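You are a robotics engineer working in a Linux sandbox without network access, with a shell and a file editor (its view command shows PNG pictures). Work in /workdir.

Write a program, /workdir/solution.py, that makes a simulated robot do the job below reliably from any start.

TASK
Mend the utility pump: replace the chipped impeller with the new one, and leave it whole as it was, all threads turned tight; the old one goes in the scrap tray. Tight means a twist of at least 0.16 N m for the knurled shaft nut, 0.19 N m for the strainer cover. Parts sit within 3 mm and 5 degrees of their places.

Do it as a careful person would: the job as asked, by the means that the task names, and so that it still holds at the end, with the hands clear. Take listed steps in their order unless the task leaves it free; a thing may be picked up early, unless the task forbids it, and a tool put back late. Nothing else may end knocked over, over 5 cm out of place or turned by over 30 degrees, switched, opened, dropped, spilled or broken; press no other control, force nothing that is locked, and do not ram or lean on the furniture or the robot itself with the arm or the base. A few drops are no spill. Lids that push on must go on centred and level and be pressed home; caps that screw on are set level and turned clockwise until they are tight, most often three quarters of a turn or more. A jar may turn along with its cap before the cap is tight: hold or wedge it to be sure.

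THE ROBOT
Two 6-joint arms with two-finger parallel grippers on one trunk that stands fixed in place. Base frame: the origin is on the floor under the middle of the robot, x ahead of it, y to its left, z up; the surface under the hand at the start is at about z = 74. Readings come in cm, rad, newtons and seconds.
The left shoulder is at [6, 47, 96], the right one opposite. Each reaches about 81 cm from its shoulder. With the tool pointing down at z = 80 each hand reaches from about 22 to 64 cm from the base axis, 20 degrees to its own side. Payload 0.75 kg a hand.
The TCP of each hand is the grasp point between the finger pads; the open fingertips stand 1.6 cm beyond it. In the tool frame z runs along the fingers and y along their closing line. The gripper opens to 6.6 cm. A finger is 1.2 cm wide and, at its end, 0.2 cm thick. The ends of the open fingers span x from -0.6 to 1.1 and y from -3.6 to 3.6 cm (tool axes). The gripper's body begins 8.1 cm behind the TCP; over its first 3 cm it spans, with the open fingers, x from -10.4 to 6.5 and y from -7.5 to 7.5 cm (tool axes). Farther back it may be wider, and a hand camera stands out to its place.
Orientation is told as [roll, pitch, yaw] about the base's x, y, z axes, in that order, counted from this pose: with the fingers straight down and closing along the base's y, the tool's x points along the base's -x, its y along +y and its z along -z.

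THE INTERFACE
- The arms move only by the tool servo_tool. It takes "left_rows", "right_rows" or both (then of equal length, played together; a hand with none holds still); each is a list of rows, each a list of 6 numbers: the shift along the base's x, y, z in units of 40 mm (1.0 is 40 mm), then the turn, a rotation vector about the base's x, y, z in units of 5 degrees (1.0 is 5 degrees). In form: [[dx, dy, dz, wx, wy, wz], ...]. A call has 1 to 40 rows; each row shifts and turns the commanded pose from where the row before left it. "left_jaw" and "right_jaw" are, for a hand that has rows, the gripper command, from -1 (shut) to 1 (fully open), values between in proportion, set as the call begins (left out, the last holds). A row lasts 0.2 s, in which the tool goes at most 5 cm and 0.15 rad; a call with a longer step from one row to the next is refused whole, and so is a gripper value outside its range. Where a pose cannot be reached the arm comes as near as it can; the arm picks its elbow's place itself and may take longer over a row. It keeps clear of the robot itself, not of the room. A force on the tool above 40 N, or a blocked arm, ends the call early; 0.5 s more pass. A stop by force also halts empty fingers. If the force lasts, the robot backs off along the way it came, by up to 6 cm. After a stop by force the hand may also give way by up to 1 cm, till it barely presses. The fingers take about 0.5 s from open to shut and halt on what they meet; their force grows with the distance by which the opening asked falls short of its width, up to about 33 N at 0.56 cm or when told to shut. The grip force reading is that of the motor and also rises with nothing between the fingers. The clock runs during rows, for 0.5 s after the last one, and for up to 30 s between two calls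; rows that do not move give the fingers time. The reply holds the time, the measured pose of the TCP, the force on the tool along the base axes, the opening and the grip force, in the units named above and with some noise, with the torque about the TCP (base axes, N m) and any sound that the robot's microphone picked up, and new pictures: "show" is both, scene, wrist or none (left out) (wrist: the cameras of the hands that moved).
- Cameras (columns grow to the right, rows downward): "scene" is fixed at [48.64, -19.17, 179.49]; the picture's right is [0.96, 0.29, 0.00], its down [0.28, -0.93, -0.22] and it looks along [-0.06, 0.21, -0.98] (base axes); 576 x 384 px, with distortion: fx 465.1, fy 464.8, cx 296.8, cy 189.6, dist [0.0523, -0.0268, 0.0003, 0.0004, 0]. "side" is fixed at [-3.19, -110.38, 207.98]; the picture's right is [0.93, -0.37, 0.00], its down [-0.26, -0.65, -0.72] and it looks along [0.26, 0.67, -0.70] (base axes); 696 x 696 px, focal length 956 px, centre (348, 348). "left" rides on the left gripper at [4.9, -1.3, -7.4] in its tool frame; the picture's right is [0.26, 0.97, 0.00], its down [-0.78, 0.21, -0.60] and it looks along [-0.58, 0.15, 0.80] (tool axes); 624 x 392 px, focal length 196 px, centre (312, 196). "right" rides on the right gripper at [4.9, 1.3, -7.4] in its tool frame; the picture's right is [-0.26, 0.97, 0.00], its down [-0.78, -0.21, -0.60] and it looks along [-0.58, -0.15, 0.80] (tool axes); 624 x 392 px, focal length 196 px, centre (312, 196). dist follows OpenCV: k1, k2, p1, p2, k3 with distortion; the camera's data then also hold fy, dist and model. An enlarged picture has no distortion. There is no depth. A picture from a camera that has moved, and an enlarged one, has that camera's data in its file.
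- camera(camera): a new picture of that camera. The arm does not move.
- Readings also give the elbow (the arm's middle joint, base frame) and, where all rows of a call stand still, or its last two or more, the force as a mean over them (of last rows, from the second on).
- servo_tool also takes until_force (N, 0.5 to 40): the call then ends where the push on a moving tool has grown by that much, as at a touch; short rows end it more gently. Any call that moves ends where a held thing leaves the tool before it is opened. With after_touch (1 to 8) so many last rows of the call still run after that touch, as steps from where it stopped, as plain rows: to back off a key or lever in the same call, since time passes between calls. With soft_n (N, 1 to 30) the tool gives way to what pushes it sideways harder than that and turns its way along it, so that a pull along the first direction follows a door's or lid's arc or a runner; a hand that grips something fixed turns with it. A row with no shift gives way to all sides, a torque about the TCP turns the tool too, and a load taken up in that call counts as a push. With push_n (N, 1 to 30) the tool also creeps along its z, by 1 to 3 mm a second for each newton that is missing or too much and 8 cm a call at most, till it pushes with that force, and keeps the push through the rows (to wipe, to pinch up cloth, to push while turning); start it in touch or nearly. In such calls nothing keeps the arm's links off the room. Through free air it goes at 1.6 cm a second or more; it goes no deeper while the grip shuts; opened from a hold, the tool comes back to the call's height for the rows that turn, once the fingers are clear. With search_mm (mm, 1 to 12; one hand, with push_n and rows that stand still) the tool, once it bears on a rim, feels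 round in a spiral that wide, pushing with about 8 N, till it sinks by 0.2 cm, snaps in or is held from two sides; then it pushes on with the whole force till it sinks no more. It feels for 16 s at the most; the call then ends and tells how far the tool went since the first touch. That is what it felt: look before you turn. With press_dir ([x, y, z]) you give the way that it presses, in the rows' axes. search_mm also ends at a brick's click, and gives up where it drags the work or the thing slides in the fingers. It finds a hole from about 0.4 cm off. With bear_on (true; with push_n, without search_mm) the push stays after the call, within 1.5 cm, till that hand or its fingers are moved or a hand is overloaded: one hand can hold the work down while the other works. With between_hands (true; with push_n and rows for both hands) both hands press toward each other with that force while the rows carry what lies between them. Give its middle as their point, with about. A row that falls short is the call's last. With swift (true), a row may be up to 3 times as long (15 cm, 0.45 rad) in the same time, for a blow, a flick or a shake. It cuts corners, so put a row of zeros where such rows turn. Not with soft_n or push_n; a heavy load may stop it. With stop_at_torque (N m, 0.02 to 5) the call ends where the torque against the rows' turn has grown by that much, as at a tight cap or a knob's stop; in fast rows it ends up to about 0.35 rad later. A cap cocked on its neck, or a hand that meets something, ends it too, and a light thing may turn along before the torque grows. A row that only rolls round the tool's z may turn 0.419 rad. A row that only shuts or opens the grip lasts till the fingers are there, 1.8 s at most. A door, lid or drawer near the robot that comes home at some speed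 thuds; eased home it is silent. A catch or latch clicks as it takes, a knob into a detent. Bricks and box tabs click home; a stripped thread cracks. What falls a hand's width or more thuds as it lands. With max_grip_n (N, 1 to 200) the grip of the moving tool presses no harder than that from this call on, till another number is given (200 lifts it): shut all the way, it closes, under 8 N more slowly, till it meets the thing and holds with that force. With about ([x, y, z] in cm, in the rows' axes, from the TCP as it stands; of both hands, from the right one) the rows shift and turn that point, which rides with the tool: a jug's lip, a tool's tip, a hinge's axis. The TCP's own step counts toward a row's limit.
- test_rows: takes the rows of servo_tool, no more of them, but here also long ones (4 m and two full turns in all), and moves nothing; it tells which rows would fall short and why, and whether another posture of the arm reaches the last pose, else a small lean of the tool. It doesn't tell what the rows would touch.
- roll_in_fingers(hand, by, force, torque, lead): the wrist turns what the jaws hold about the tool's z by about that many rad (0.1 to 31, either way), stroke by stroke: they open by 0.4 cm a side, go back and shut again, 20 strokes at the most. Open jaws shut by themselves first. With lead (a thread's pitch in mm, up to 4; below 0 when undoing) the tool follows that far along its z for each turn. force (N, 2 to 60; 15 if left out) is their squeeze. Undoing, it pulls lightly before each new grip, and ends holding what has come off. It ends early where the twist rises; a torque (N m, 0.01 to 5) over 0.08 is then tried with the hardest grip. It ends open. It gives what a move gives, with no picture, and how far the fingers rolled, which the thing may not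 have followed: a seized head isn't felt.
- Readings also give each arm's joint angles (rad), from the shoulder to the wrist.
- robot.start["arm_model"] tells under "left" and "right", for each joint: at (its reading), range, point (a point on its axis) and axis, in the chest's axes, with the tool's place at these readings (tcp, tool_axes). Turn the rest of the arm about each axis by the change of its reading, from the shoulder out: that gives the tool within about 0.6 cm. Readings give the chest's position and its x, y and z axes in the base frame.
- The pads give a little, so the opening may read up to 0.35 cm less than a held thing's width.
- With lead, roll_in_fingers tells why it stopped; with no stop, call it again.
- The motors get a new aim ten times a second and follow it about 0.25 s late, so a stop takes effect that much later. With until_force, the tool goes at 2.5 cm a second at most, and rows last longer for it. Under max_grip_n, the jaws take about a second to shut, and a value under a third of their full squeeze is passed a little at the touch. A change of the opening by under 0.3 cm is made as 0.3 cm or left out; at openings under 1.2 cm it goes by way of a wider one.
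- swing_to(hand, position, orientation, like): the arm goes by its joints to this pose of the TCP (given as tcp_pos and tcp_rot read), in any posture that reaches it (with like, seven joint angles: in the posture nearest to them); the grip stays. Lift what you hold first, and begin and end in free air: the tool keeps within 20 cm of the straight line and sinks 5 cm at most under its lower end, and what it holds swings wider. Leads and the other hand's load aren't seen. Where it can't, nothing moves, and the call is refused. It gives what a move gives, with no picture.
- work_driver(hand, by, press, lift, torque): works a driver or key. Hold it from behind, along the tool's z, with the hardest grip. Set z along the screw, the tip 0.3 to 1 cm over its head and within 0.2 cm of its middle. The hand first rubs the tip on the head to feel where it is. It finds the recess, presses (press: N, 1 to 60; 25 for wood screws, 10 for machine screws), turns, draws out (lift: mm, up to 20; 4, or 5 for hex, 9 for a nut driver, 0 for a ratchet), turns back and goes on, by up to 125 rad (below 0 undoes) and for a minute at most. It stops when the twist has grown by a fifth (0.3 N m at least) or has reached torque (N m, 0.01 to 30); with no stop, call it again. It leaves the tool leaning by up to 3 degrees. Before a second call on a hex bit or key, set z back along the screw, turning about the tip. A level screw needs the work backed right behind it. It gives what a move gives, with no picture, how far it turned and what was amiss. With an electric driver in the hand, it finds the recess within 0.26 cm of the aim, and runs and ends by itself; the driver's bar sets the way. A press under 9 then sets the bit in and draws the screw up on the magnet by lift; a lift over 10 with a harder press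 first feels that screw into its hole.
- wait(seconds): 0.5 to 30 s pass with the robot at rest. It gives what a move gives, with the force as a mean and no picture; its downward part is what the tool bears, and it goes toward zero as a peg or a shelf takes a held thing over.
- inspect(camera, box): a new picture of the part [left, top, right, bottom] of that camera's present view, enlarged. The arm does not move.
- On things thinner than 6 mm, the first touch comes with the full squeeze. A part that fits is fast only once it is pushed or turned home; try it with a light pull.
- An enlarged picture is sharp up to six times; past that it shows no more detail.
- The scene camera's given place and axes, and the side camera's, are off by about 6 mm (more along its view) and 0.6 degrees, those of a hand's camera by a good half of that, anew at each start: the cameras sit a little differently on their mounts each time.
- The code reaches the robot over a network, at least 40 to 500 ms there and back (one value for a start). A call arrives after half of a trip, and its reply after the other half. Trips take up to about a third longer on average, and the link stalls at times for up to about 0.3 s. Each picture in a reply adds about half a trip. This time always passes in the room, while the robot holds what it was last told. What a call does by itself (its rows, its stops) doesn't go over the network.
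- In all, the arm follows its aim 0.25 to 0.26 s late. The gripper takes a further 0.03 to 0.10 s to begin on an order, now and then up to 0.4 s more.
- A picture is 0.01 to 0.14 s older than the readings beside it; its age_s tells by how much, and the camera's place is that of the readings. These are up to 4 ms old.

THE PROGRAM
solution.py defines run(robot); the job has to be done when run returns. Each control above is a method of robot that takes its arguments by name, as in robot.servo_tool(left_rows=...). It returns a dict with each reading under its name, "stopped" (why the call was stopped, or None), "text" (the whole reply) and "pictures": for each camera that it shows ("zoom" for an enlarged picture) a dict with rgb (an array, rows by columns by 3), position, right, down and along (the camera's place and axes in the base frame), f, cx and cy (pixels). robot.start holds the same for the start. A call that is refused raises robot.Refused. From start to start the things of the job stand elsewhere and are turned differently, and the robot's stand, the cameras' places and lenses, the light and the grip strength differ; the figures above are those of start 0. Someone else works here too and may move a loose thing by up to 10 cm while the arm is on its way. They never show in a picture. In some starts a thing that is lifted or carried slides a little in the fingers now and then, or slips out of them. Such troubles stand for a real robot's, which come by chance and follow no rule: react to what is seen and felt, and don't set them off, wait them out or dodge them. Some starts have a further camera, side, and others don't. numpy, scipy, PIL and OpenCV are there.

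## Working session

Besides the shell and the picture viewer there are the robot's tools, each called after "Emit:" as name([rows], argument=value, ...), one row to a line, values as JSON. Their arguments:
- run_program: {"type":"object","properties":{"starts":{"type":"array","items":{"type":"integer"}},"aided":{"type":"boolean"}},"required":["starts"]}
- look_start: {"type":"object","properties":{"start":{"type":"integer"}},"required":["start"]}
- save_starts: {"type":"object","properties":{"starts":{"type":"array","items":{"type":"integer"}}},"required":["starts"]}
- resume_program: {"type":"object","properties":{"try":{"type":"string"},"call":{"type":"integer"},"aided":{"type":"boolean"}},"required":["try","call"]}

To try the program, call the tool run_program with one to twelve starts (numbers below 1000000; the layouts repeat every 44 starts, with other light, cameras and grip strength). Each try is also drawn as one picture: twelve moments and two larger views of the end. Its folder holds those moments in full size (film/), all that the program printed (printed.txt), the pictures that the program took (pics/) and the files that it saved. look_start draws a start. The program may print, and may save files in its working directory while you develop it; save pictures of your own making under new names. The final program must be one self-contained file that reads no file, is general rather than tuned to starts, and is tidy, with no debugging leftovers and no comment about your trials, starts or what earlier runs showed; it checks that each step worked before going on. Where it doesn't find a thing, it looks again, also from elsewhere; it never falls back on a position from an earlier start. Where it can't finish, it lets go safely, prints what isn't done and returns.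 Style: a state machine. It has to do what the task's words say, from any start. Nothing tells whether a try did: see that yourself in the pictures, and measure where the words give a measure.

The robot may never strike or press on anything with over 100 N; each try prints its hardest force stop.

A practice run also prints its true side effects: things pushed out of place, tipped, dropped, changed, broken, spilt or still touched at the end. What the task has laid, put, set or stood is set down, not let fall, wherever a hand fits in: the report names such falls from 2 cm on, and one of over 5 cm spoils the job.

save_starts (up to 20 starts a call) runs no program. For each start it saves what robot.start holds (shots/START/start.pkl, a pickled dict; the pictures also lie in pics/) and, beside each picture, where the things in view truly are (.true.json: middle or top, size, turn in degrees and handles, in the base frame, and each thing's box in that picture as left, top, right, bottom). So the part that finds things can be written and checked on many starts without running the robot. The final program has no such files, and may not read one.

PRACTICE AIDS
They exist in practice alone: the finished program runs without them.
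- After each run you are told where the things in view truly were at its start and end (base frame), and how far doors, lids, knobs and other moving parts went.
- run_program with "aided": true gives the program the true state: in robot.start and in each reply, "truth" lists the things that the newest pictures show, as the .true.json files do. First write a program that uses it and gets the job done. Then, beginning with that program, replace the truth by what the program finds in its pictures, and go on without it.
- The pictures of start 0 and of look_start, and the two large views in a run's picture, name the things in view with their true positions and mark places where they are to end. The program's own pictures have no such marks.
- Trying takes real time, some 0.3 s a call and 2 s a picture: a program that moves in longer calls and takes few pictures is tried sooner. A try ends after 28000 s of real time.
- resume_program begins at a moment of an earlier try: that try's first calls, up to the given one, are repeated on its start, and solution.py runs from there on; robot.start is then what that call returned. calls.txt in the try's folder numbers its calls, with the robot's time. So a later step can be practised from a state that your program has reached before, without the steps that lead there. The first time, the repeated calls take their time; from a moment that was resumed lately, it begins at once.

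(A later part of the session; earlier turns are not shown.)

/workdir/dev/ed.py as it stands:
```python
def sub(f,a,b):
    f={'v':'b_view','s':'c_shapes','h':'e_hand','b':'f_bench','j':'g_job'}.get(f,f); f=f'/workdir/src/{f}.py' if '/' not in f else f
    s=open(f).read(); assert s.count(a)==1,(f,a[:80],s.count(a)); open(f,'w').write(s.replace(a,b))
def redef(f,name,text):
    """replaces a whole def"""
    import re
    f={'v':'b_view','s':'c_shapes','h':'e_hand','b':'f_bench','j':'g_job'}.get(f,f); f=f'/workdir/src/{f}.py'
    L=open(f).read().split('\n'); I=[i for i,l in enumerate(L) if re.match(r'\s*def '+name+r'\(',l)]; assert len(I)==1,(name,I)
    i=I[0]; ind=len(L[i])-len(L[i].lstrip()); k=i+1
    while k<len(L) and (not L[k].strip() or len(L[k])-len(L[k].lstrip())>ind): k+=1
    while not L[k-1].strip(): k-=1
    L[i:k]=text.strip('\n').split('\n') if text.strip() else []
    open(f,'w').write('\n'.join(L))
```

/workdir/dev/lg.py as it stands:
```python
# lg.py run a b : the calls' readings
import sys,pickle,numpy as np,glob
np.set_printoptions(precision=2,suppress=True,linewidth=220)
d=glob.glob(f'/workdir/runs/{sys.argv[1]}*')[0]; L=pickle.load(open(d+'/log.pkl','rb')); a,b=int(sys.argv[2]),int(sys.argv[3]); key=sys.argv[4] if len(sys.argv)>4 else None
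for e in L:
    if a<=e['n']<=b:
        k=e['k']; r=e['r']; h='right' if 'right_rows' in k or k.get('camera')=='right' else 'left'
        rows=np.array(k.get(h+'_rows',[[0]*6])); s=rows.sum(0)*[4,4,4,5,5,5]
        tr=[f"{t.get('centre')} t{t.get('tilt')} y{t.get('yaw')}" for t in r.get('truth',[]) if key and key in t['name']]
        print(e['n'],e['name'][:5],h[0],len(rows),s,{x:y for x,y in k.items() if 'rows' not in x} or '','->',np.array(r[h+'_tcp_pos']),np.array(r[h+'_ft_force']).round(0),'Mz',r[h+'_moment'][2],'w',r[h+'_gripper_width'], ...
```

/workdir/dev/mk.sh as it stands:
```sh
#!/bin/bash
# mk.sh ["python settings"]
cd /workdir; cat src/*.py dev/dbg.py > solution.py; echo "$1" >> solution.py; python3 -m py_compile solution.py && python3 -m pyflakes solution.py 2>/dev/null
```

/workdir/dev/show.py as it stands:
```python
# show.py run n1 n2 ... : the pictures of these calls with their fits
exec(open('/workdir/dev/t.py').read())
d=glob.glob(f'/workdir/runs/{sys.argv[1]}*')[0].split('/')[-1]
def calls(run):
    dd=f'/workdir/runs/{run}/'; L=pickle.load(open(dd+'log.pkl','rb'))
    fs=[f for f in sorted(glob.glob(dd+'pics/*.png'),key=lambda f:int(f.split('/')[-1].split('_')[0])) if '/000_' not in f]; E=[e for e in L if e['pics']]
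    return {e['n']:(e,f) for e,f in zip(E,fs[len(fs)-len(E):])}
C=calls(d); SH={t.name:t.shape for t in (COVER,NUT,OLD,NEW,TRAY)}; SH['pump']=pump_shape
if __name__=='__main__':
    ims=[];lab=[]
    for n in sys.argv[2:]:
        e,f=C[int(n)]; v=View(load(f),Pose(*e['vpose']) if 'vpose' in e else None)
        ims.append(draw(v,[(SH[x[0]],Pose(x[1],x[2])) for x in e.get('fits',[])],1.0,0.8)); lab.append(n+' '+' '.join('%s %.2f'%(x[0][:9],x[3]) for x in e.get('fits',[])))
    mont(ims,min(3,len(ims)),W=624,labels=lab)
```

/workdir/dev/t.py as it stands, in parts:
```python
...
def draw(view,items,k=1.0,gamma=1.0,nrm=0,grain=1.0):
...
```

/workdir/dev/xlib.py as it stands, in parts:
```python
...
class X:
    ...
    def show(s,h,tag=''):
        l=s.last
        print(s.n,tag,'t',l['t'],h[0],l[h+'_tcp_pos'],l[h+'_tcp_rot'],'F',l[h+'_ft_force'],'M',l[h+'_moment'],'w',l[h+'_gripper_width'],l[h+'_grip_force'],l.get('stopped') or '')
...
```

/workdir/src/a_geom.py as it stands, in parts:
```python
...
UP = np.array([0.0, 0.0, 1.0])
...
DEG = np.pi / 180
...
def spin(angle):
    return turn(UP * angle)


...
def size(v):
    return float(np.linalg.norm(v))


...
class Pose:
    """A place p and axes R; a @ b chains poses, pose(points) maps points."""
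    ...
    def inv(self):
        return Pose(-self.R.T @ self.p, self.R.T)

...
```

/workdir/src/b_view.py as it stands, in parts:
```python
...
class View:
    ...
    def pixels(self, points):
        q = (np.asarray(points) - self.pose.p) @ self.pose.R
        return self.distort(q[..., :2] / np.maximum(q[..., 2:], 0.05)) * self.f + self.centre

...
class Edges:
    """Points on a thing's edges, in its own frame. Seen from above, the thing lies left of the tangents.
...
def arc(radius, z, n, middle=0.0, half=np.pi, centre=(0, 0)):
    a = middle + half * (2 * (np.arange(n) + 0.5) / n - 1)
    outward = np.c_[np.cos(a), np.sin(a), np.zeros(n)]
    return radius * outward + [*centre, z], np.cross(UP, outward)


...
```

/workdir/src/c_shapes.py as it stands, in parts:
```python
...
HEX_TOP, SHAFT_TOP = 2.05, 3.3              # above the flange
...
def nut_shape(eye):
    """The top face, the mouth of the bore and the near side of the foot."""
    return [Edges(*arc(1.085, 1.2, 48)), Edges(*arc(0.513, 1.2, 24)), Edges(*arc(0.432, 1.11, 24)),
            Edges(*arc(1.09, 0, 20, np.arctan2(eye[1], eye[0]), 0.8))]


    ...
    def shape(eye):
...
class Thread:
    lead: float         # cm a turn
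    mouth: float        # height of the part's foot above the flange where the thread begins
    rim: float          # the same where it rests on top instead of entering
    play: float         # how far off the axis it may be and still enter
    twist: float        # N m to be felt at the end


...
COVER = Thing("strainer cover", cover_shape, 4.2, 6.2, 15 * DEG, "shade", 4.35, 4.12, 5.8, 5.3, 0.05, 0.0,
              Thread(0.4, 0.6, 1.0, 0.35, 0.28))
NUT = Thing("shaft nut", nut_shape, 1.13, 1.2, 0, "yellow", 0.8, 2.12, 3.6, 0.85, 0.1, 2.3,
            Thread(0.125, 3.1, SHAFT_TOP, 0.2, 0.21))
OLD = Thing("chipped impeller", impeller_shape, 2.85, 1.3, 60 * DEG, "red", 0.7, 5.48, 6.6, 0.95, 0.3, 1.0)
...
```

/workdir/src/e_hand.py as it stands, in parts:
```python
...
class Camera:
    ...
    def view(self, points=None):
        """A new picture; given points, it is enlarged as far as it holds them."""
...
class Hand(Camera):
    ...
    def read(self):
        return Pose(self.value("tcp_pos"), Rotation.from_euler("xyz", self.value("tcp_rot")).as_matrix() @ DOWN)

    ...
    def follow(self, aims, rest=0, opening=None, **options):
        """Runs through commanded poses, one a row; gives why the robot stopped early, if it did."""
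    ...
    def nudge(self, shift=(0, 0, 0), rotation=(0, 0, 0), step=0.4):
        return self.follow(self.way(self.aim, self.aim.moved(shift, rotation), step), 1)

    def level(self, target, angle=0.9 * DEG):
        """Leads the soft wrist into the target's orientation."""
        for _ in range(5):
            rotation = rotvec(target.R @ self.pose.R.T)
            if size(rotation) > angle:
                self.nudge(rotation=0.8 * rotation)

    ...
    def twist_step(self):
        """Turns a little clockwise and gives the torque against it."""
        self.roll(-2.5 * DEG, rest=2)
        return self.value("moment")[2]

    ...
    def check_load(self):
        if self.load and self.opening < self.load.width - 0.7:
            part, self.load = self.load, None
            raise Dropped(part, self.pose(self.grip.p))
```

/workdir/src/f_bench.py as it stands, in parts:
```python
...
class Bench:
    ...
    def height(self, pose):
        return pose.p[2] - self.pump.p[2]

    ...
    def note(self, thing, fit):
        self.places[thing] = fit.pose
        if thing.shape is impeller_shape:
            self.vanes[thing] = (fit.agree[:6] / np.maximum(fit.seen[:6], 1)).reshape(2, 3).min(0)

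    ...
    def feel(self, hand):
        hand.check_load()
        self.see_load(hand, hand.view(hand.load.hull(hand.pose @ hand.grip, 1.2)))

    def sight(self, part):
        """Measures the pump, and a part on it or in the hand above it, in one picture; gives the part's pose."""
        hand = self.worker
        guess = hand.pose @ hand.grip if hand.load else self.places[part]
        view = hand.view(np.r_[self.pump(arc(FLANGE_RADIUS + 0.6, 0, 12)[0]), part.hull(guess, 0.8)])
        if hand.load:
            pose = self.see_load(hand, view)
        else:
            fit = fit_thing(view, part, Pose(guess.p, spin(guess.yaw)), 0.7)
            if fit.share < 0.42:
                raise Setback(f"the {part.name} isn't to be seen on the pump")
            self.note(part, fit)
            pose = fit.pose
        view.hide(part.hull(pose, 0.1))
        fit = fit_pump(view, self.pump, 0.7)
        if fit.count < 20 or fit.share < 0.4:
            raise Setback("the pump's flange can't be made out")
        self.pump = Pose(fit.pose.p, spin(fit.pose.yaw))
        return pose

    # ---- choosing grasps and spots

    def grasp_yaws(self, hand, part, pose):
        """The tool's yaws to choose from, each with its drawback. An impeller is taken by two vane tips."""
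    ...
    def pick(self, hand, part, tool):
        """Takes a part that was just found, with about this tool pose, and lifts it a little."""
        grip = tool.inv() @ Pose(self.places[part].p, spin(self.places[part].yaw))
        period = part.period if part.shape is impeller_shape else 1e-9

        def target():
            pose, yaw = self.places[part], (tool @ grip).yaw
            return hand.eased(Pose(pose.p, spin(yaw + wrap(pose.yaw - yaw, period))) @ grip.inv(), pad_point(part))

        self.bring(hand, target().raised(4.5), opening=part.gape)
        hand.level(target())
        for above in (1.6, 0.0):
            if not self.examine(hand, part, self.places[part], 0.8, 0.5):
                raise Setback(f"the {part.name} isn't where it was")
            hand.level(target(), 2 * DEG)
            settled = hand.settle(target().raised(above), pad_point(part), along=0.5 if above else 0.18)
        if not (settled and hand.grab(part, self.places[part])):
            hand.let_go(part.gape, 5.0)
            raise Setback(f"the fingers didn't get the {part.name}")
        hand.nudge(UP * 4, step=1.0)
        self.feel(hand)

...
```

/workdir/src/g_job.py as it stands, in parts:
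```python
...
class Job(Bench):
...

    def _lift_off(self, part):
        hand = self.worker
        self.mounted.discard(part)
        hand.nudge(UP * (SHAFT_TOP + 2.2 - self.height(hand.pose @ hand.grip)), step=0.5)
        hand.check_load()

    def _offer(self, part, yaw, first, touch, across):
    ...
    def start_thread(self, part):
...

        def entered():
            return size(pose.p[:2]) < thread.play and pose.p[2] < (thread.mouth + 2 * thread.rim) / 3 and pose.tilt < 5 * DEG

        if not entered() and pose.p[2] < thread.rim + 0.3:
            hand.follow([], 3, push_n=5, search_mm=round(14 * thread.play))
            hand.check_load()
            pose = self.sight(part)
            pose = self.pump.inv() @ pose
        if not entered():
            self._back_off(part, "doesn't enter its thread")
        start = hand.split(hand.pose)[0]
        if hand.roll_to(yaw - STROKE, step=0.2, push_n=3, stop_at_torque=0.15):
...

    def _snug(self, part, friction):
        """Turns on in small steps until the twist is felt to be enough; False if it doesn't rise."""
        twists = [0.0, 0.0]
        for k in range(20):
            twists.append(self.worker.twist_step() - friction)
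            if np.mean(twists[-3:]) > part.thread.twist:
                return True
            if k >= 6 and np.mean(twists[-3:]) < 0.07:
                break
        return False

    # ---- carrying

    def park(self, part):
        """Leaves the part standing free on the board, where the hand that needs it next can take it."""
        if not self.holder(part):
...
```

```bash
cd /workdir && grep -v 'level \[0\]' runs/029_start0/trace.txt | sed -n '176,300p' | cut -c1-190; python3 dev/lg.py 029 518 553 nut | cut -c1-170;  python3 dev/lg.py 029 608 627 cover | cut -c1-170
```

```text
517 t809    roll [1]  l [38.21  9.88 93.29] y106 [2.7 0.6] F[ 4. -6. -0.] Mz0.12 w3.59 
518 t810    roll [1]  l [38.21  9.89 93.25] y103 [2.7 0.7] F[ 7. -7.  0.] Mz0.07 w3.59 
519 t811    roll [1]  l [38.21  9.91 93.22] y101 [2.7 0.7] F[  6. -10.   1.] Mz0.08 w3.59 
520 t813    roll [1]  l [38.11 10.06 93.25] y98 [3.1 1. ] F[-2.  1. -2.] Mz0.09 w3.59 
521 t814    roll [1]  l [38.1  10.11 93.28] y96 [3.3 1. ] F[-4.  5. -3.] Mz0.07 w3.59 
521 t814    _wrist_friction [5] 0.08  
522 t814     fit_thing shaft nut [38.25 10.   89.87] y-17 t0.3 [38 14 21 20] sh0.80 | [38.5, 10.0, 90.1] [89.5, 90.7] y-146.0 t0
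522 t814     fit_pump [38.2  10.08 87.17] y0 t0.1 [72 21] sh0.90 [0.01 0.01 0.01]
523 t815    level [1]  l [38.14  9.84 92.89] y97 [0.9 0.1] F[  9. -11.  -0.] Mz-0.1 w3.59 
532 t825    settle [9] True l [38.34 10.07 91.61] y98 [ 0.1 -0.4] F[ 4. -5.  1.] Mz-0.08 w3.59 
533 t826    grab [1] True l [38.25 10.04 91.58] y98 [ 0.2 -0.3] F[ 1. -1.  1.] Mz0.0 w2.11 | [38.5, 10.0, 90.1] [89.5, 90.7] y-146.0 t0
534 t827   STOP stopped in row 3 (left hand): the torque grew by the amount asked; the commanded pose is now the measured one
534 t827    roll [1] stopped in row 3 (left hand): the torque grew by the amount asked; the commanded pose is now the measured one l [38.26  9.88 91.59] y95 [-0.2 -0.5] F[ 4. -4.  0.] Mz-0.1
535 t829    let_go [1]  l [38.03 10.18 92.51] y95 [1.2 0.5] F[ 0. -1. -5.] Mz0.02 w3.63 
536 t830    roll [1]  l [38.1  10.09 92.84] y108 [1.1 0.5] F[ 3. -4. -3.] Mz-0.08 w3.63 
537 t831    roll [1]  l [38.12 10.12 92.93] y106 [1.1 0.4] F[-3.  2. -4.] Mz0.12 w3.63 
538 t832    roll [1]  l [38.22  9.99 92.95] y103 [0.8 0.2] F[ 4. -7. -2.] Mz0.08 w3.63 
539 t834    roll [1]  l [38.26  9.95 92.97] y101 [0.6 0.1] F[ 7. -9. -1.] Mz0.1 w3.63 
540 t835    roll [1]  l [38.25 10.03 92.99] y99 [0.9 0.1] F[-0. -0. -3.] Mz0.12 w3.63 
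541 t836    roll [1]  l [38.17  9.98 93.01] y96 [0.6 0.3] F[ 3. -4. -1.] Mz0.07 w3.63 
541 t836    _wrist_friction [5] 0.09  
542 t836     fit_thing shaft nut [38.18 10.17 89.56] y-16 t0.8 [34 12 23 16] sh0.73 | [38.5, 10.0, 90.1] [89.5, 90.7] y-149.0 t0
542 t836     fit_pump [38.21 10.1  87.18] y-0 t0.1 [68 21] sh0.88 [0.01 0.01 0.01]
543 t837    level [1]  l [38.26  9.9  92.89] y97 [ 0.3 -0.1] F[  8. -10.  -0.] Mz-0.08 w3.63 
548 t843    settle [5] True l [38.28 10.3  91.57] y97 [-0.4 -0.6] F[ 3. -4.  2.] Mz0.05 w3.63 
549 t844    grab [1] True l [38.23 10.3  91.55] y97 [-0.3 -0.5] F[-3.  1. -1.] Mz-0.07 w2.15 | [38.5, 10.0, 90.1] [89.5, 90.7] y-149.0 t0
550 t845    roll [1]  l [38.23 10.29 91.55] y96 [-0.4 -0.5] F[ 4. -7.  4.] Mz0.4 w2.15 | [38.5, 10.0, 90.1] [89.5, 90.7] y-149.0 t0
551 t847    roll [1]  l [38.24 10.29 91.55] y93 [-0.4 -0.4] F[-0. -2.  2.] Mz0.41 w2.15 | [38.5, 10.0, 90.1] [89.5, 90.7] y-149.0 t0
552 t848    roll [1]  l [38.24 10.3  91.55] y91 [-0.5 -0.4] F[-0. -2.  0.] Mz0.35 w2.18 | [38.5, 10.0, 90.1] [89.5, 90.7] y-150.0 t0
552 t848    _snug [3] True  
553 t850    let_go [1]  l [38.18 10.39 93.5 ] y90 [0.6 0.5] F[ 1. -2. -4.] Mz0.05 w3.55 
553 t850 STATE fetch cover real 551
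554 t851    go [1]  l [38.03 10.59 94.57] y90 [1.6 1.3] F[-2.  3. -4.] Mz-0.09 w3.55 
555 t855    go [1]  l [36.34 28.98 95.33] y-31 [0.6 2.2] F[ 8. -6. -1.] Mz0.09 w3.55 
556 t856    go [1]  l [36.32 29.09 90.49] y-31 [-0.1  1.2] F[ 0. -1.  4.] Mz0.12 w3.55 
557 t856     fit_board [12 39 19  3] d[-0.01  0.53  0.03] [ 0.2  0.5 -0.9] err[0.2 0.6 0.1]
559 t856     fit_thing strainer cover [34.65 30.41 75.38] y-4 t0.2 [138  23] sh0.93 | [35.1, 30.4, 78.5] [75.4, 81.5] y40.0 t0
560 t858    go [1]  l [34.55 30.31 86.89] y-30 [-0.2  1.3] F[ 0. -1.  3.] Mz0.15 w5.77 
562 t860    level [2]  l [34.63 30.6  86.47] y-30 [0.4 0.1] F[ 6. -2. -0.] Mz-0.09 w5.77 
563 t860     fit_thing strainer cover [34.61 30.39 75.42] y-4 t0.3 [126  26] sh0.94 | [35.1, 30.4, 78.5] [75.4, 81.5] y40.0 t0
566 t865    settle [3] True l [34.57 30.35 83.63] y-30 [ 0.1 -0.4] F[ 1. -0.  3.] Mz-0.07 w5.77 
567 t865     fit_thing strainer cover [34.6  30.33 75.42] y-5 t0.6 [110  28] sh0.95 | [35.1, 30.4, 78.5] [75.4, 81.5] y40.0 t0
571 t870    settle [4] True l [34.6  30.25 81.73] y-30 [ 0.1 -0.4] F[-0. -2.  4.] Mz0.15 w5.77 
572 t872    grab [1] True l [34.57 30.29 81.67] y-30 [ 0.1 -0.4] F[ 1. -4.  7.] Mz-0.03 w4.11 | [35.1, 30.4, 78.5] [75.4, 81.6] y40.0 t0
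574 t874     fit_thing strainer cover [33.99 30.7  78.44] y-5 t2.1 [72 26] sh0.96 | [34.6, 30.7, 81.5] [78.3, 84.7] y40.0 t2
574 t874    _well_held [0] True  
574 t874 STATE start cover real 569
575 t876    go [1]  l [34.02 30.82 99.5 ] y-30 [1.9 4. ] F[ 0. -1. -5.] Mz0.06 w4.11 | [34.2, 30.8, 96.4] [92.8, 99.9] y40.0 t5
576 t881    go [1]  l [ 38.46  10.28 100.04] y108 [0.6 0.9] F[-8. 11. -5.] Mz-0.12 w4.11 | [39.1, 10.7, 97.0] [93.8, 100.2] y177.0 t1
577 t882    go [1]  l [38.57 10.17 98.04] y108 [0.2 0.6] F[ 1. -2.  3.] Mz-0.13 w4.11 | [39.2, 10.5, 95.0] [91.9, 98.1] y177.0 t1
578 t882     fit_board [15 24 17  0] d[-0.2  -0.58 -0.11] [-0.5 -0.1  1. ] err[0.4 0.7 0.2]
579 t882     fit_thing strainer cover [38.8  10.55 91.89] y133 t0.6 [72 18] sh0.88 | [39.2, 10.5, 95.0] [91.8, 98.1] y177.0 t1
580 t884    level [1]  l [38.75 10.46 97.97] y108 [0.7 0.8] F[0. 1. 1.] Mz-0.14 w4.11 | [39.2, 10.5, 94.8] [91.7, 97.9] y178.0 t0
584 t888    settle [4] True l [38.24 10.03 97.25] y108 [0.7 0.8] F[ 2. -2.  3.] Mz-0.1 w4.11 | [38.6, 10.0, 94.1] [91.0, 97.2] y178.0 t1
585 t888     fit_thing strainer cover [38.2  10.06 90.98] y134 t0.5 [72 18] sh0.88 | [38.6, 10.0, 94.1] [91.0, 97.2] y178.0 t1
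585 t888     fit_pump [38.15 10.01 87.2 ] y0 t0.0 [33  8] sh0.82 [0.01 0.01 0.07]
587 t892    lower [2] 1.12 l [38.32  9.89 95.59] y108 [0.5 0.8] F[-0. -0.  2.] Mz-0.08 w4.11 | [38.7, 9.9, 92.4] [89.3, 95.5] y179.0 t0
588 t892     fit_thing strainer cover [38.28  9.89 89.32] y134 t0.3 [72 17] sh0.87 | [38.7, 9.9, 92.4] [89.3, 95.5] y179.0 t0
588 t892     fit_pump [38.13  9.98 87.19] y0 t0.0 [34  8] sh0.84 [0.01 0.01 0.06]
589 t894    lower [1] 0.39 l [38.18  9.99 94.85] y108 [0.6 0.9] F[ 2. -1.  2.] Mz-0.09 w4.11 | [38.6, 10.0, 91.7] [88.6, 94.8] y179.0 t1
595 t899    lower [6] -0.05 l [38.12 10.07 94.01] y108 [0.7 0.8] F[ 2. -2.  9.] Mz-0.07 w4.11 | [38.5, 10.0, 90.9] [87.8, 94.0] y179.0 t0
596 t899     fit_thing strainer cover [38.1  10.06 87.74] y134 t0.4 [72 20] sh0.90 | [38.5, 10.0, 90.9] [87.8, 94.0] y179.0 t0
596 t899     fit_pump [38.14 10.01 87.14] y0 t0.0 [36  8] sh0.83 [0.01 0.01 0.04]
596 t899    _offer [22] [-0.04  0.05  0.6 ] y134 t0.4  
597 t911    roll [1]  l [38.07  9.99 93.53] y-206 [2.  0.9] F[ 5. -7.  8.] Mz0.16 w4.07 | [38.5, 10.0, 90.5] [87.5, 93.6] y-133.0 t0
598 t914    comes_away [1] False l [38.   10.02 93.56] y-206 [2.1 1.3] F[-4.  6. -7.] Mz0.07 w4.07 | [38.5, 10.0, 90.5] [87.5, 93.6] y-133.0 t0
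599 t916    let_go [1]  l [37.98 10.03 95.31] y-206 [2.7 1.7] F[-3.  2. -3.] Mz0.0 w5.77 
600 t919    roll [1]  l [38.16  9.93 95.31] y108 [1.7 1.7] F[ 8. -9.  1.] Mz-0.09 w5.77 
600 t919 STATE tighten cover real 630
601 t919     fit_thing strainer cover [38.06 10.07 87.4 ] y3 t0.6 [109  25] sh0.92 | [38.5, 10.0, 90.5] [87.5, 93.6] y-133.0 t0
601 t919     fit_pump [38.1  10.   87.16] y0 t0.0 [39  9] sh0.84 [0.01 0.01 0.04]
602 t921    level [1]  l [38.19  9.89 95.32] y108 [0.1 0.2] F[  9. -10.   1.] Mz-0.07 w5.77 
605 t924    settle [3] True l [38.04 10.05 93.88] y108 [ 0. -0.] F[ 8. -8.  1.] Mz-0.03 w5.77 
606 t926    grab [1] True l [38.02 10.05 93.88] y108 [ 0.1 -0. ] F[ 6. -7. -0.] Mz-0.04 w4.18 | [38.5, 10.0, 90.5] [87.5, 93.6] y-133.0 t0
608 t941   STOP stopped in row 5 (left hand): the torque grew by the amount asked; the commanded pose is now the measured one
608 t941    roll [2] stopped in row 5 (left hand): the torque grew by the amount asked; the commanded pose is now the measured one l [38.05 10.04 93.65] y-117 [1.2 0.9] F[1. 1. 1.] Mz-0.49 w
609 t944    let_go [1]  l [37.97 10.11 94.93] y-116 [1.9 1.5] F[-2.  2. -4.] Mz0.08 w5.77 
610 t946    roll [1]  l [37.87  9.83 95.98] y107 [2.5 3. ] F[-2.  1.  0.] Mz-0.1 w5.77 
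611 t948    roll [1]  l [37.9   9.81 95.96] y106 [2.4 2.9] F[-0. -0.  1.] Mz0.13 w5.77 
612 t949    roll [1]  l [37.84  9.88 95.96] y103 [2.5 3.3] F[-6.  7. -1.] Mz0.1 w5.77 
613 t950    roll [1]  l [37.85  9.89 95.94] y101 [2.5 3.3] F[-4.  4. -1.] Mz0.12 w5.77 
614 t951    roll [1]  l [37.86  9.92 95.95] y98 [2.5 3.2] F[-8.  7. -2.] Mz0.07 w5.77 
615 t952    roll [1]  l [37.86  9.95 95.98] y96 [2.6 3.3] F[-8.  8. -2.] Mz0.11 w5.77 
615 t952    _wrist_friction [5] 0.10  
616 t952     fit_thing strainer cover [38.01 10.08 87.14] y3 t0.5 [108  27] sh0.93 | [38.5, 10.1, 90.3] [87.2, 93.4] y3.0 t0
616 t952     fit_pump [38.02 10.   87.16] y0 t0.0 [39 14] sh0.84 [0.01 0.01 0.04]
617 t954    level [1]  l [38.21 10.01 95.  ] y97 [1.4 1. ] F[ 11. -11.   0.] Mz-0.07 w5.77 
621 t958    settle [4] True l [38.03 10.18 93.37] y98 [1.3 0.7] F[  8. -10.   0.] Mz-0.1 w5.77 
622 t960    grab [1] True l [38.01 10.19 93.38] y98 [1.3 0.7] F[1. 2. 0.] Mz-0.09 w4.14 | [38.5, 10.1, 90.3] [87.2, 93.4] y3.0 t0
623 t961    roll [1]  l [38.01 10.19 93.37] y96 [1.3 0.7] F[ 6. -8.  0.] Mz0.51 w4.14 | [38.5, 10.1, 90.3] [87.2, 93.4] y2.0 t0
624 t962    roll [1]  l [38.02 10.19 93.37] y94 [1.3 0.6] F[ 6. -9.  1.] Mz0.48 w4.14 | [38.5, 10.1, 90.3] [87.2, 93.4] y-1.0 t0
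625 t963    roll [1]  l [38.02 10.2  93.37] y92 [1.2 0.5] F[  8. -11.   1.] Mz0.93 w4.14 | [38.5, 10.1, 90.3] [87.2, 93.4] y-2.0 t0
625 t963    _snug [3] True  
626 t966    let_go [1]  l [37.91 10.32 95.74] y91 [2.2 1.3] F[ 1. -1. -6.] Mz0.12 w5.77 
626 t966 STATE withdraw real 677
627 t967    go [1]  l [37.78 10.25 98.15] y91 [3.8 3.5] F[-6.  8. -2.] Mz-0.04 w5.77 
628 t970    go [1]  l [ 30.01  46.77 104.86] y1 [ 1.4 -0.1] F[ 7. -2.  3.] Mz0.1 w5.77 
518 servo l 3 [ 0.    0.    0.    0.24  0.11 -2.49]  -> [38.36  8.98 93.08] [ 7. -7.  0.] Mz 0.07 w 3.59 [38.5, 10.0, 90.1] t0 y-146.0 
519 servo l 3 [ 0.    0.    0.    0.24  0.11 -2.49]  -> [38.36  9.   93.05] [  6. -10.   1.] Mz 0.08 w 3.59 [38.5, 10.0, 90.1] t0 y-146.0 
520 servo l 3 [ 0.    0.    0.    0.24  0.11 -2.49]  -> [38.26  9.15 93.08] [-2.  1. -2.] Mz 0.09 w 3.59 [38.5, 10.0, 90.1] t0 y-146.0 
521 servo l 3 [ 0.    0.    0.    0.24  0.11 -2.49]  -> [38.25  9.2  93.11] [-4.  5. -3.] Mz 0.07 w 3.59 [38.5, 10.0, 90.1] t0 y-146.0 
522 inspe l 1 [0 0 0 0 0 0] {'camera': 'left', 'box': [167, 21, 453, 200]} -> [38.25  9.2  93.11] [-4.  5. -3.] Mz 0.07 w 3.59 [38.5, 10.0, 90.1] t0 y-146.0 
523 servo l 2 [ 0.    0.    0.   -2.6  -0.89  1.82]  -> [38.29  8.93 92.72] [  9. -11.  -0.] Mz -0.1 w 3.59 [38.5, 10.0, 90.1] t0 y-146.0 
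524 servo l 4 [ 0.11  0.2  -0.82 -0.   -0.    0.  ]  -> [38.48  9.19 92.13] [  7. -10.   1.] Mz -0.03 w 3.59 [38.5, 10.0, 90.1] t0 y-146.0 
525 servo l 3 [-0.04 -0.   -0.4   0.   -0.   -0.  ]  -> [38.47  9.22 91.91] [ 7. -9.  1.] Mz -0.06 w 3.59 [38.5, 10.0, 90.1] t0 y-146.0 
526 servo l 2 [-0.03 -0.02 -0.25 -0.   -0.   -0.  ]  -> [38.54  9.16 91.86] [ 5. -7.  1.] Mz -0.04 w 3.59 [38.5, 10.0, 90.1] t0 y-146.0 
527 servo l 2 [-0.09  0.03 -0.22  0.    0.   -0.  ]  -> [38.37  9.33 91.41] [ 8. -9. -0.] Mz -0.13 w 3.59 [38.5, 10.0, 90.1] t0 y-146.0 
528 servo l 2 [ 0.05 -0.11  0.1   0.    0.    0.  ]  -> [38.31  9.41 91.41] [-3.  2. -3.] Mz -0.1 w 3.59 [38.5, 10.0, 90.1] t0 y-146.0 
529 servo l 2 [ 0.1  -0.18  0.22  0.    0.    0.  ]  -> [38.41  9.28 91.76] [-4.  5. -3.] Mz -0.15 w 3.59 [38.5, 10.0, 90.1] t0 y-146.0 
530 servo l 2 [ 0.02 -0.07 -0.15 -0.    0.    0.  ]  -> [38.48  9.19 91.92] [-6.  7. -0.] Mz -0.13 w 3.59 [38.5, 10.0, 90.1] t0 y-146.0 
531 servo l 2 [-0.04  0.   -0.26  0.    0.   -0.  ]  -> [38.62  9.04 91.92] [ 3. -3.  2.] Mz -0.12 w 3.59 [38.5, 10.0, 90.1] t0 y-146.0 
532 servo l 3 [-0.16  0.13 -0.38 -0.   -0.    0.  ]  -> [38.49  9.16 91.44] [ 4. -5.  1.] Mz -0.08 w 3.59 [38.5, 10.0, 90.1] t0 y-146.0 
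533 servo l 3 [0. 0. 0. 0. 0. 0.] {'left_jaw': -1.0} -> [38.4   9.13 91.41] [ 1. -1.  1.] Mz 0.0 w 2.11 [38.5, 10.0, 90.1] t0 y-146.0 
534 servo l 39 [   0.      0.     -0.11   33.      1.14 -301.7 ] {'stop_at_torque': 0.1} -> [38.41  8.97 91.42] [ 4. -4.  0.] Mz -0.12 w 2.11 [38.5, 10.0, 90.1] t0 y-149.
535 servo l 7 [0. 0. 2. 0. 0. 0.] {'left_jaw': 0.09090909090909105} -> [38.18  9.27 92.34] [ 0. -1. -5.] Mz 0.02 w 3.63 [38.5, 10.0, 90.1] t0 y-149.0 
536 servo l 2 [ 0.    0.    0.   -0.93 -0.05 12.75]  -> [38.25  9.18 92.67] [ 3. -4. -3.] Mz -0.08 w 3.63 [38.5, 10.0, 90.1] t0 y-149.0 
537 servo l 3 [ 0.    0.    0.    0.18  0.01 -2.49]  -> [38.27  9.21 92.76] [-3.  2. -4.] Mz 0.12 w 3.63 [38.5, 10.0, 90.1] t0 y-149.0 
538 servo l 3 [ 0.    0.    0.    0.18  0.01 -2.49]  -> [38.37  9.08 92.78] [ 4. -7. -2.] Mz 0.08 w 3.63 [38.5, 10.0, 90.1] t0 y-149.0 
539 servo l 3 [ 0.    0.    0.    0.18  0.01 -2.49]  -> [38.41  9.04 92.8 ] [ 7. -9. -1.] Mz 0.1 w 3.63 [38.5, 10.0, 90.1] t0 y-149.0 
540 servo l 3 [ 0.    0.    0.    0.18  0.01 -2.49]  -> [38.4   9.12 92.82] [-0. -0. -3.] Mz 0.12 w 3.63 [38.5, 10.0, 90.1] t0 y-149.0 
541 servo l 3 [ 0.    0.    0.    0.18  0.01 -2.49]  -> [38.32  9.07 92.84] [ 3. -4. -1.] Mz 0.07 w 3.63 [38.5, 10.0, 90.1] t0 y-149.0 
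542 inspe l 1 [0 0 0 0 0 0] {'camera': 'left', 'box': [169, 31, 450, 207]} -> [38.32  9.07 92.84] [ 3. -4. -1.] Mz 0.07 w 3.63 [38.5, 10.0, 90.1] t0 y-149.0 
543 servo l 2 [ 0.    0.    0.   -0.5  -0.26  1.79]  -> [38.41  8.99 92.72] [  8. -10.  -0.] Mz -0.08 w 3.63 [38.5, 10.0, 90.1] t0 y-149.0 
544 servo l 2 [-0.04  0.3   0.   -0.    0.    0.  ]  -> [38.31  9.11 92.79] [  9. -12.  -1.] Mz 0.0 w 3.63 [38.5, 10.0, 90.1] t0 y-149.0 
545 servo l 4 [ 0.04  0.2  -1.08  0.   -0.   -0.  ]  -> [38.17  9.44 91.7 ] [  8. -10.  -1.] Mz -0.01 w 3.63 [38.5, 10.0, 90.1] t0 y-149.0 
546 servo l 2 [ 0.15 -0.06 -0.32  0.    0.   -0.  ]  -> [38.27  9.43 91.69] [ 5. -8. -0.] Mz -0.03 w 3.63 [38.5, 10.0, 90.1] t0 y-149.0 
547 servo l 3 [ 0.07 -0.05 -0.43 -0.    0.    0.  ]  -> [38.38  9.31 91.63] [ 4. -6.  2.] Mz 0.0 w 3.63 [38.5, 10.0, 90.1] t0 y-149.0 
548 servo l 2 [-0.02  0.05 -0.27  0.   -0.   -0.  ]  -> [38.43  9.39 91.4 ] [ 3. -4.  2.] Mz 0.05 w 3.63 [38.5, 10.0, 90.1] t0 y-149.0 
549 servo l 3 [0. 0. 0. 0. 0. 0.] {'left_jaw': -1.0} -> [38.38  9.39 91.38] [-3.  1. -1.] Mz -0.07 w 2.15 [38.5, 10.0, 90.1] t0 y-149.0 
550 servo l 3 [ 0.    0.    0.    0.19 -0.01 -2.49]  -> [38.38  9.38 91.38] [ 4. -7.  4.] Mz 0.4 w 2.15 [38.5, 10.0, 90.1] t0 y-149.0 
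551 servo l 3 [ 0.    0.    0.    0.19 -0.01 -2.49]  -> [38.39  9.38 91.38] [-0. -2.  2.] Mz 0.41 w 2.15 [38.5, 10.0, 90.1] t0 y-149.0 
552 servo l 3 [ 0.    0.    0.    0.19 -0.01 -2.49]  -> [38.39  9.39 91.38] [-0. -2.  0.] Mz 0.35 w 2.18 [38.5, 10.0, 90.1] t0 y-150.0 
553 servo l 8 [ 0.    0.    3.06  0.    0.   -0.  ] {'left_jaw': 0.09090909090909105} -> [38.33  9.48 93.33] [ 1. -2. -4.] Mz 0.05 w 3.55 [38.5, 10.0, 90.1] t0 y-150.0 
608 servo l 22 [   0.      0.     -0.12    6.78   -1.16 -107.91] {'stop_at_torque': 0.1} -> [38.36  9.27 93.47] [1. 1. 1.] Mz -0.49 w 4.18 [38.5, 10.1, 90.3] t0 y3.0 stop
609 servo l 7 [ 0.  0.  2.  0.  0. -0.] {'left_jaw': 0.7575757575757576} -> [38.28  9.34 94.75] [-2.  2. -4.] Mz 0.08 w 5.77 [38.5, 10.1, 90.3] t0 y3.0 
610 servo l 11 [  0.     0.     0.    -9.87  -5.75 223.44]  -> [38.18  9.06 95.8 ] [-2.  1.  0.] Mz -0.1 w 5.77 [38.5, 10.1, 90.3] t0 y3.0 
611 servo l 3 [ 0.    0.    0.    0.11  0.06 -2.5 ]  -> [38.21  9.04 95.78] [-0. -0.  1.] Mz 0.13 w 5.77 [38.5, 10.1, 90.3] t0 y3.0 
612 servo l 3 [ 0.    0.    0.    0.11  0.06 -2.5 ]  -> [38.15  9.11 95.78] [-6.  7. -1.] Mz 0.1 w 5.77 [38.5, 10.1, 90.3] t0 y3.0 
613 servo l 3 [ 0.    0.    0.    0.11  0.06 -2.5 ]  -> [38.16  9.12 95.76] [-4.  4. -1.] Mz 0.12 w 5.77 [38.5, 10.1, 90.3] t0 y3.0 
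614 servo l 3 [ 0.    0.    0.    0.11  0.06 -2.5 ]  -> [38.17  9.15 95.77] [-8.  7. -2.] Mz 0.07 w 5.77 [38.5, 10.1, 90.3] t0 y3.0 
615 servo l 3 [ 0.    0.    0.    0.11  0.06 -2.5 ]  -> [38.17  9.18 95.8 ] [-8.  8. -2.] Mz 0.11 w 5.77 [38.5, 10.1, 90.3] t0 y3.0 
616 inspe l 1 [0 0 0 0 0 0] {'camera': 'left', 'box': [152, 22, 454, 211]} -> [38.17  9.18 95.8 ] [-8.  8. -2.] Mz 0.11 w 5.77 [38.5, 10.1, 90.3] t0 y3.0 
617 servo l 2 [ 0.    0.    0.   -2.04 -2.71  1.86]  -> [38.52  9.24 94.82] [ 11. -11.   0.] Mz -0.07 w 5.77 [38.5, 10.1, 90.3] t0 y3.0 
618 servo l 4 [-0.12  0.08 -1.09  0.   -0.   -0.  ]  -> [38.41  9.41 93.77] [ 10. -10.   0.] Mz -0.06 w 5.77 [38.5, 10.1, 90.3] t0 y3.0 
619 servo l 2 [-0.03 -0.06 -0.35  0.   -0.   -0.  ]  -> [38.44  9.34 93.7 ] [ 6. -7.  0.] Mz -0.06 w 5.77 [38.5, 10.1, 90.3] t0 y3.0 
620 servo l 2 [-0.06  0.   -0.3  -0.   -0.    0.  ]  -> [38.44  9.31 93.53] [ 7. -8.  1.] Mz -0.11 w 5.77 [38.5, 10.1, 90.3] t0 y3.0 
621 servo l 2 [-0.06  0.03 -0.19  0.   -0.    0.  ]  -> [38.34  9.41 93.19] [  8. -10.   0.] Mz -0.1 w 5.77 [38.5, 10.1, 90.3] t0 y3.0 
622 servo l 3 [0. 0. 0. 0. 0. 0.] {'left_jaw': -1.0} -> [38.32  9.42 93.2 ] [1. 2. 0.] Mz -0.09 w 4.14 [38.5, 10.1, 90.3] t0 y3.0 
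623 servo l 3 [ 0.    0.    0.    0.23 -0.02 -2.49]  -> [38.32  9.42 93.19] [ 6. -8.  0.] Mz 0.51 w 4.14 [38.5, 10.1, 90.3] t0 y2.0 
624 servo l 3 [ 0.    0.    0.    0.23 -0.02 -2.49]  -> [38.33  9.42 93.19] [ 6. -9.  1.] Mz 0.48 w 4.14 [38.5, 10.1, 90.3] t0 y-1.0 
625 servo l 3 [ 0.    0.    0.    0.23 -0.02 -2.49]  -> [38.33  9.43 93.19] [  8. -11.   1.] Mz 0.93 w 4.14 [38.5, 10.1, 90.3] t0 y-2.0 
626 servo l 8 [0. 0. 3. 0. 0. 0.] {'left_jaw': 0.7575757575757576} -> [38.22  9.55 95.56] [ 1. -1. -6.] Mz 0.12 w 5.77 [38.5, 10.1, 90.3] t0 y-2.0 
627 servo l 2 [0.12 0.23 1.12 2.79 3.1  1.5 ]  -> [38.09  9.48 97.97] [-6.  8. -2.] Mz -0.04 w 5.77 [38.5, 10.1, 90.3] t0 y-2.0 
```

```bash
cd /workdir && python3 dev/show.py 029 369 443 468 491 503 553
```

```text
Traceback (most recent call last):
  File "/workdir/dev/show.py", line 12, in <module>
    e,f=C[int(n)]; v=View(load(f),Pose(*e['vpose']) if 'vpose' in e else None)
        ~^^^^^^^^
KeyError: 553
```

View /workdir/m.png

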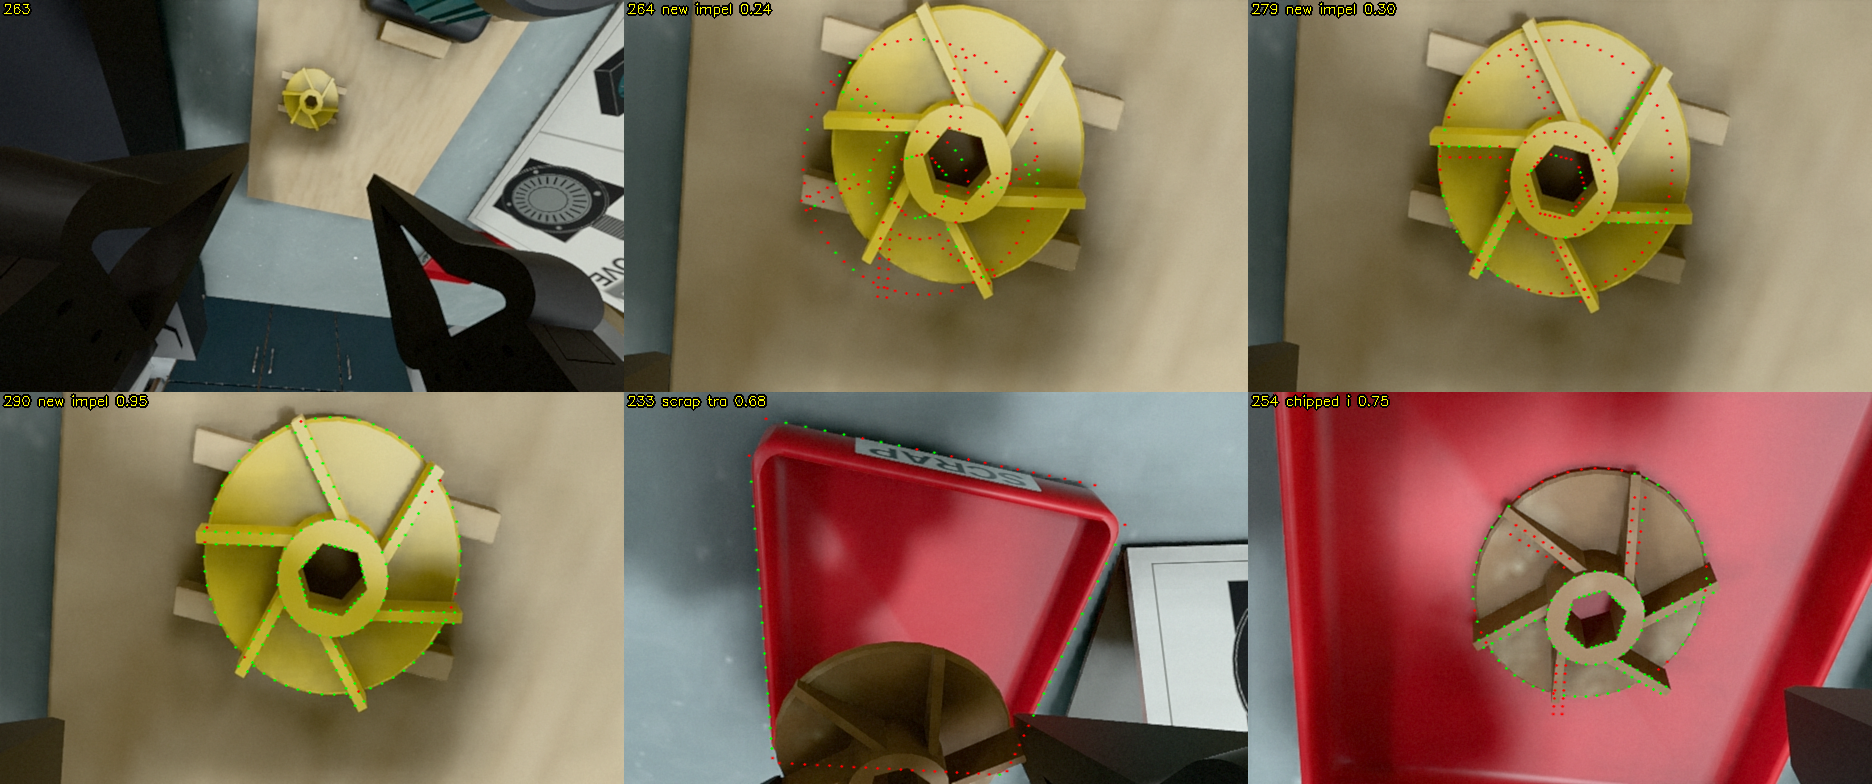

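```bash
cd /workdir && python3 - <<'E'
s=open('dev/show.py').read()
s=s.replace("ims.append(draw(v,[(SH[x[0]],Pose(x[1],x[2])) for x in e.get('fits',[])],1.0,0.8))","""k=1.0
        if n.endswith('z'): k=2.5
        im=draw(v,[(SH[x[0]],Pose(x[1],x[2])) for x in e.get('fits',[])],k,0.8)
        if k>1:
            x=e['fits'][0]; c=(v.pixels(x[1]+UP*0.7)*k).astype(int); c=np.clip(c,[312,196],[im.shape[1]-312,im.shape[0]-196]); im=im[c[1]-196:c[1]+196,c[0]-312:c[0]+312]
        ims.append(im)""").replace("C[int(n)]","C[int(n.rstrip('z'))]")
open('dev/show.py','w').write(s)
E
python3 dev/show.py 029 369z 443z 468z 491z 503z 542z
```

```text
(no output)
```

View /workdir/m.png

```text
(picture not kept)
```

```bash
cd /workdir && python3 - <<'E'
exec(open('/workdir/dev/ed.py').read())
sub('s','''Edges(*arc(1.085, 1.2, 48)), Edges(*arc(0.513, 1.2, 24)), Edges(*arc(0.432, 1.11, 24)),
            Edges(*arc(1.09, 0, 20,''','''Edges(*arc(1.085, 1.37, 48)), Edges(*arc(0.513, 1.37, 24)), Edges(*arc(0.432, 1.28, 24)),
            Edges(*arc(1.09, 0.17, 20,''')
sub('s','1.13, 1.2, 0, "yellow", 0.8, 2.12, 3.6, 0.85, 0.1, 2.3','1.13, 1.35, 0, "yellow", 0.95, 2.12, 3.6, 1.0, 0.1, 2.3')
sub('h','''    def level(self, target''','''    def rise(self, height, step=1.0):
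        """Goes straight up, however far below the hand its command lay."""
        goal = self.pose.p + UP * height
        for _ in range(4):
            shift = goal - self.pose.p
            if shift[2] > 0.6:
                self.nudge([*(0.5 * shift[:2]), shift[2] + 0.4], step=step)
        self.check_load()

    def level(self, target''')
sub('b','''        hand.nudge(UP * 4, step=1.0)
        self.feel(hand)''','''        hand.rise(3.5)
        self.feel(hand)''')
sub('b','''            hand.nudge(UP * 4, step=1.0)
''','''            hand.rise(3.5)
''')
sub('b','''            self.note(part, fit)
            pose = fit.pose
''','''            self.note(part, fit)
            pose = fit.pose
''')
sub('b','''        self.pump = Pose(fit.pose.p, spin(fit.pose.yaw))
        return pose
''','''        self.pump = Pose(fit.pose.p, spin(fit.pose.yaw))
        if part is NUT and not hand.load:       # its size tells its distance less well than the shaft's axis does
            ray, off = pose([0, 0, part.height]) - view.pose.p, self.pump.p - pose.p
            pose = self.places[part] = Pose(pose.p + ray * (off[:2] @ ray[:2]) / (ray[:2] @ ray[:2]))
        return pose
''')
redef('j','_lift_off','''
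    def _lift_off(self, part):
        hand = self.worker
        self.mounted.discard(part)
        hand.rise(SHAFT_TOP + 2.2 - self.height(hand.pose @ hand.grip), step=0.5)
''')
sub('j','''
        def entered():
            return size(pose.p[:2]) < thread.play and pose.p[2] < (thread.mouth + 2 * thread.rim) / 3 and pose.tilt < 5 * DEG

        if not entered() and pose.p[2] < thread.rim + 0.3:
            hand.follow([], 3, push_n=5, search_mm=round(14 * thread.play))
            hand.check_load()
            pose = self.sight(part)
            pose = self.pump.inv() @ pose
        if not entered():
''','''        if size(pose.p[:2]) > thread.play or pose.p[2] > thread.mouth + 0.3 or pose.tilt > 5 * DEG:
''')
redef('j','_snug','''
    def _snug(self, part, friction):
        """Turns on in small steps until the twist is felt to be enough; False if it doesn't rise that far.

        The readings are noisy: the fewer of them there are, the further they have to lie above the mark.
        """
        twists = []
        for k in range(20):
            twists.append(self.worker.twist_step() - friction)
            if any(np.mean(twists[-n:]) > part.thread.twist + 0.2 / n for n in range(1, len(twists) + 1)):
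                return True
            if k >= 6 and np.mean(twists[-3:]) < 0.07:
                break
        return False
''')
sub('s','Thread(0.4, 0.6, 1.0, 0.35, 0.28)','Thread(0.4, 0.6, 1.0, 0.35, 0.19)')
sub('s','Thread(0.125, 3.1, SHAFT_TOP, 0.2, 0.21)','Thread(0.125, 3.1, SHAFT_TOP, 0.2, 0.16)')
sub('s','twist: float        # N m to be felt at the end','twist: float        # N m that count as tight')
E
dev/mk.sh
```

```text
(no output)
```

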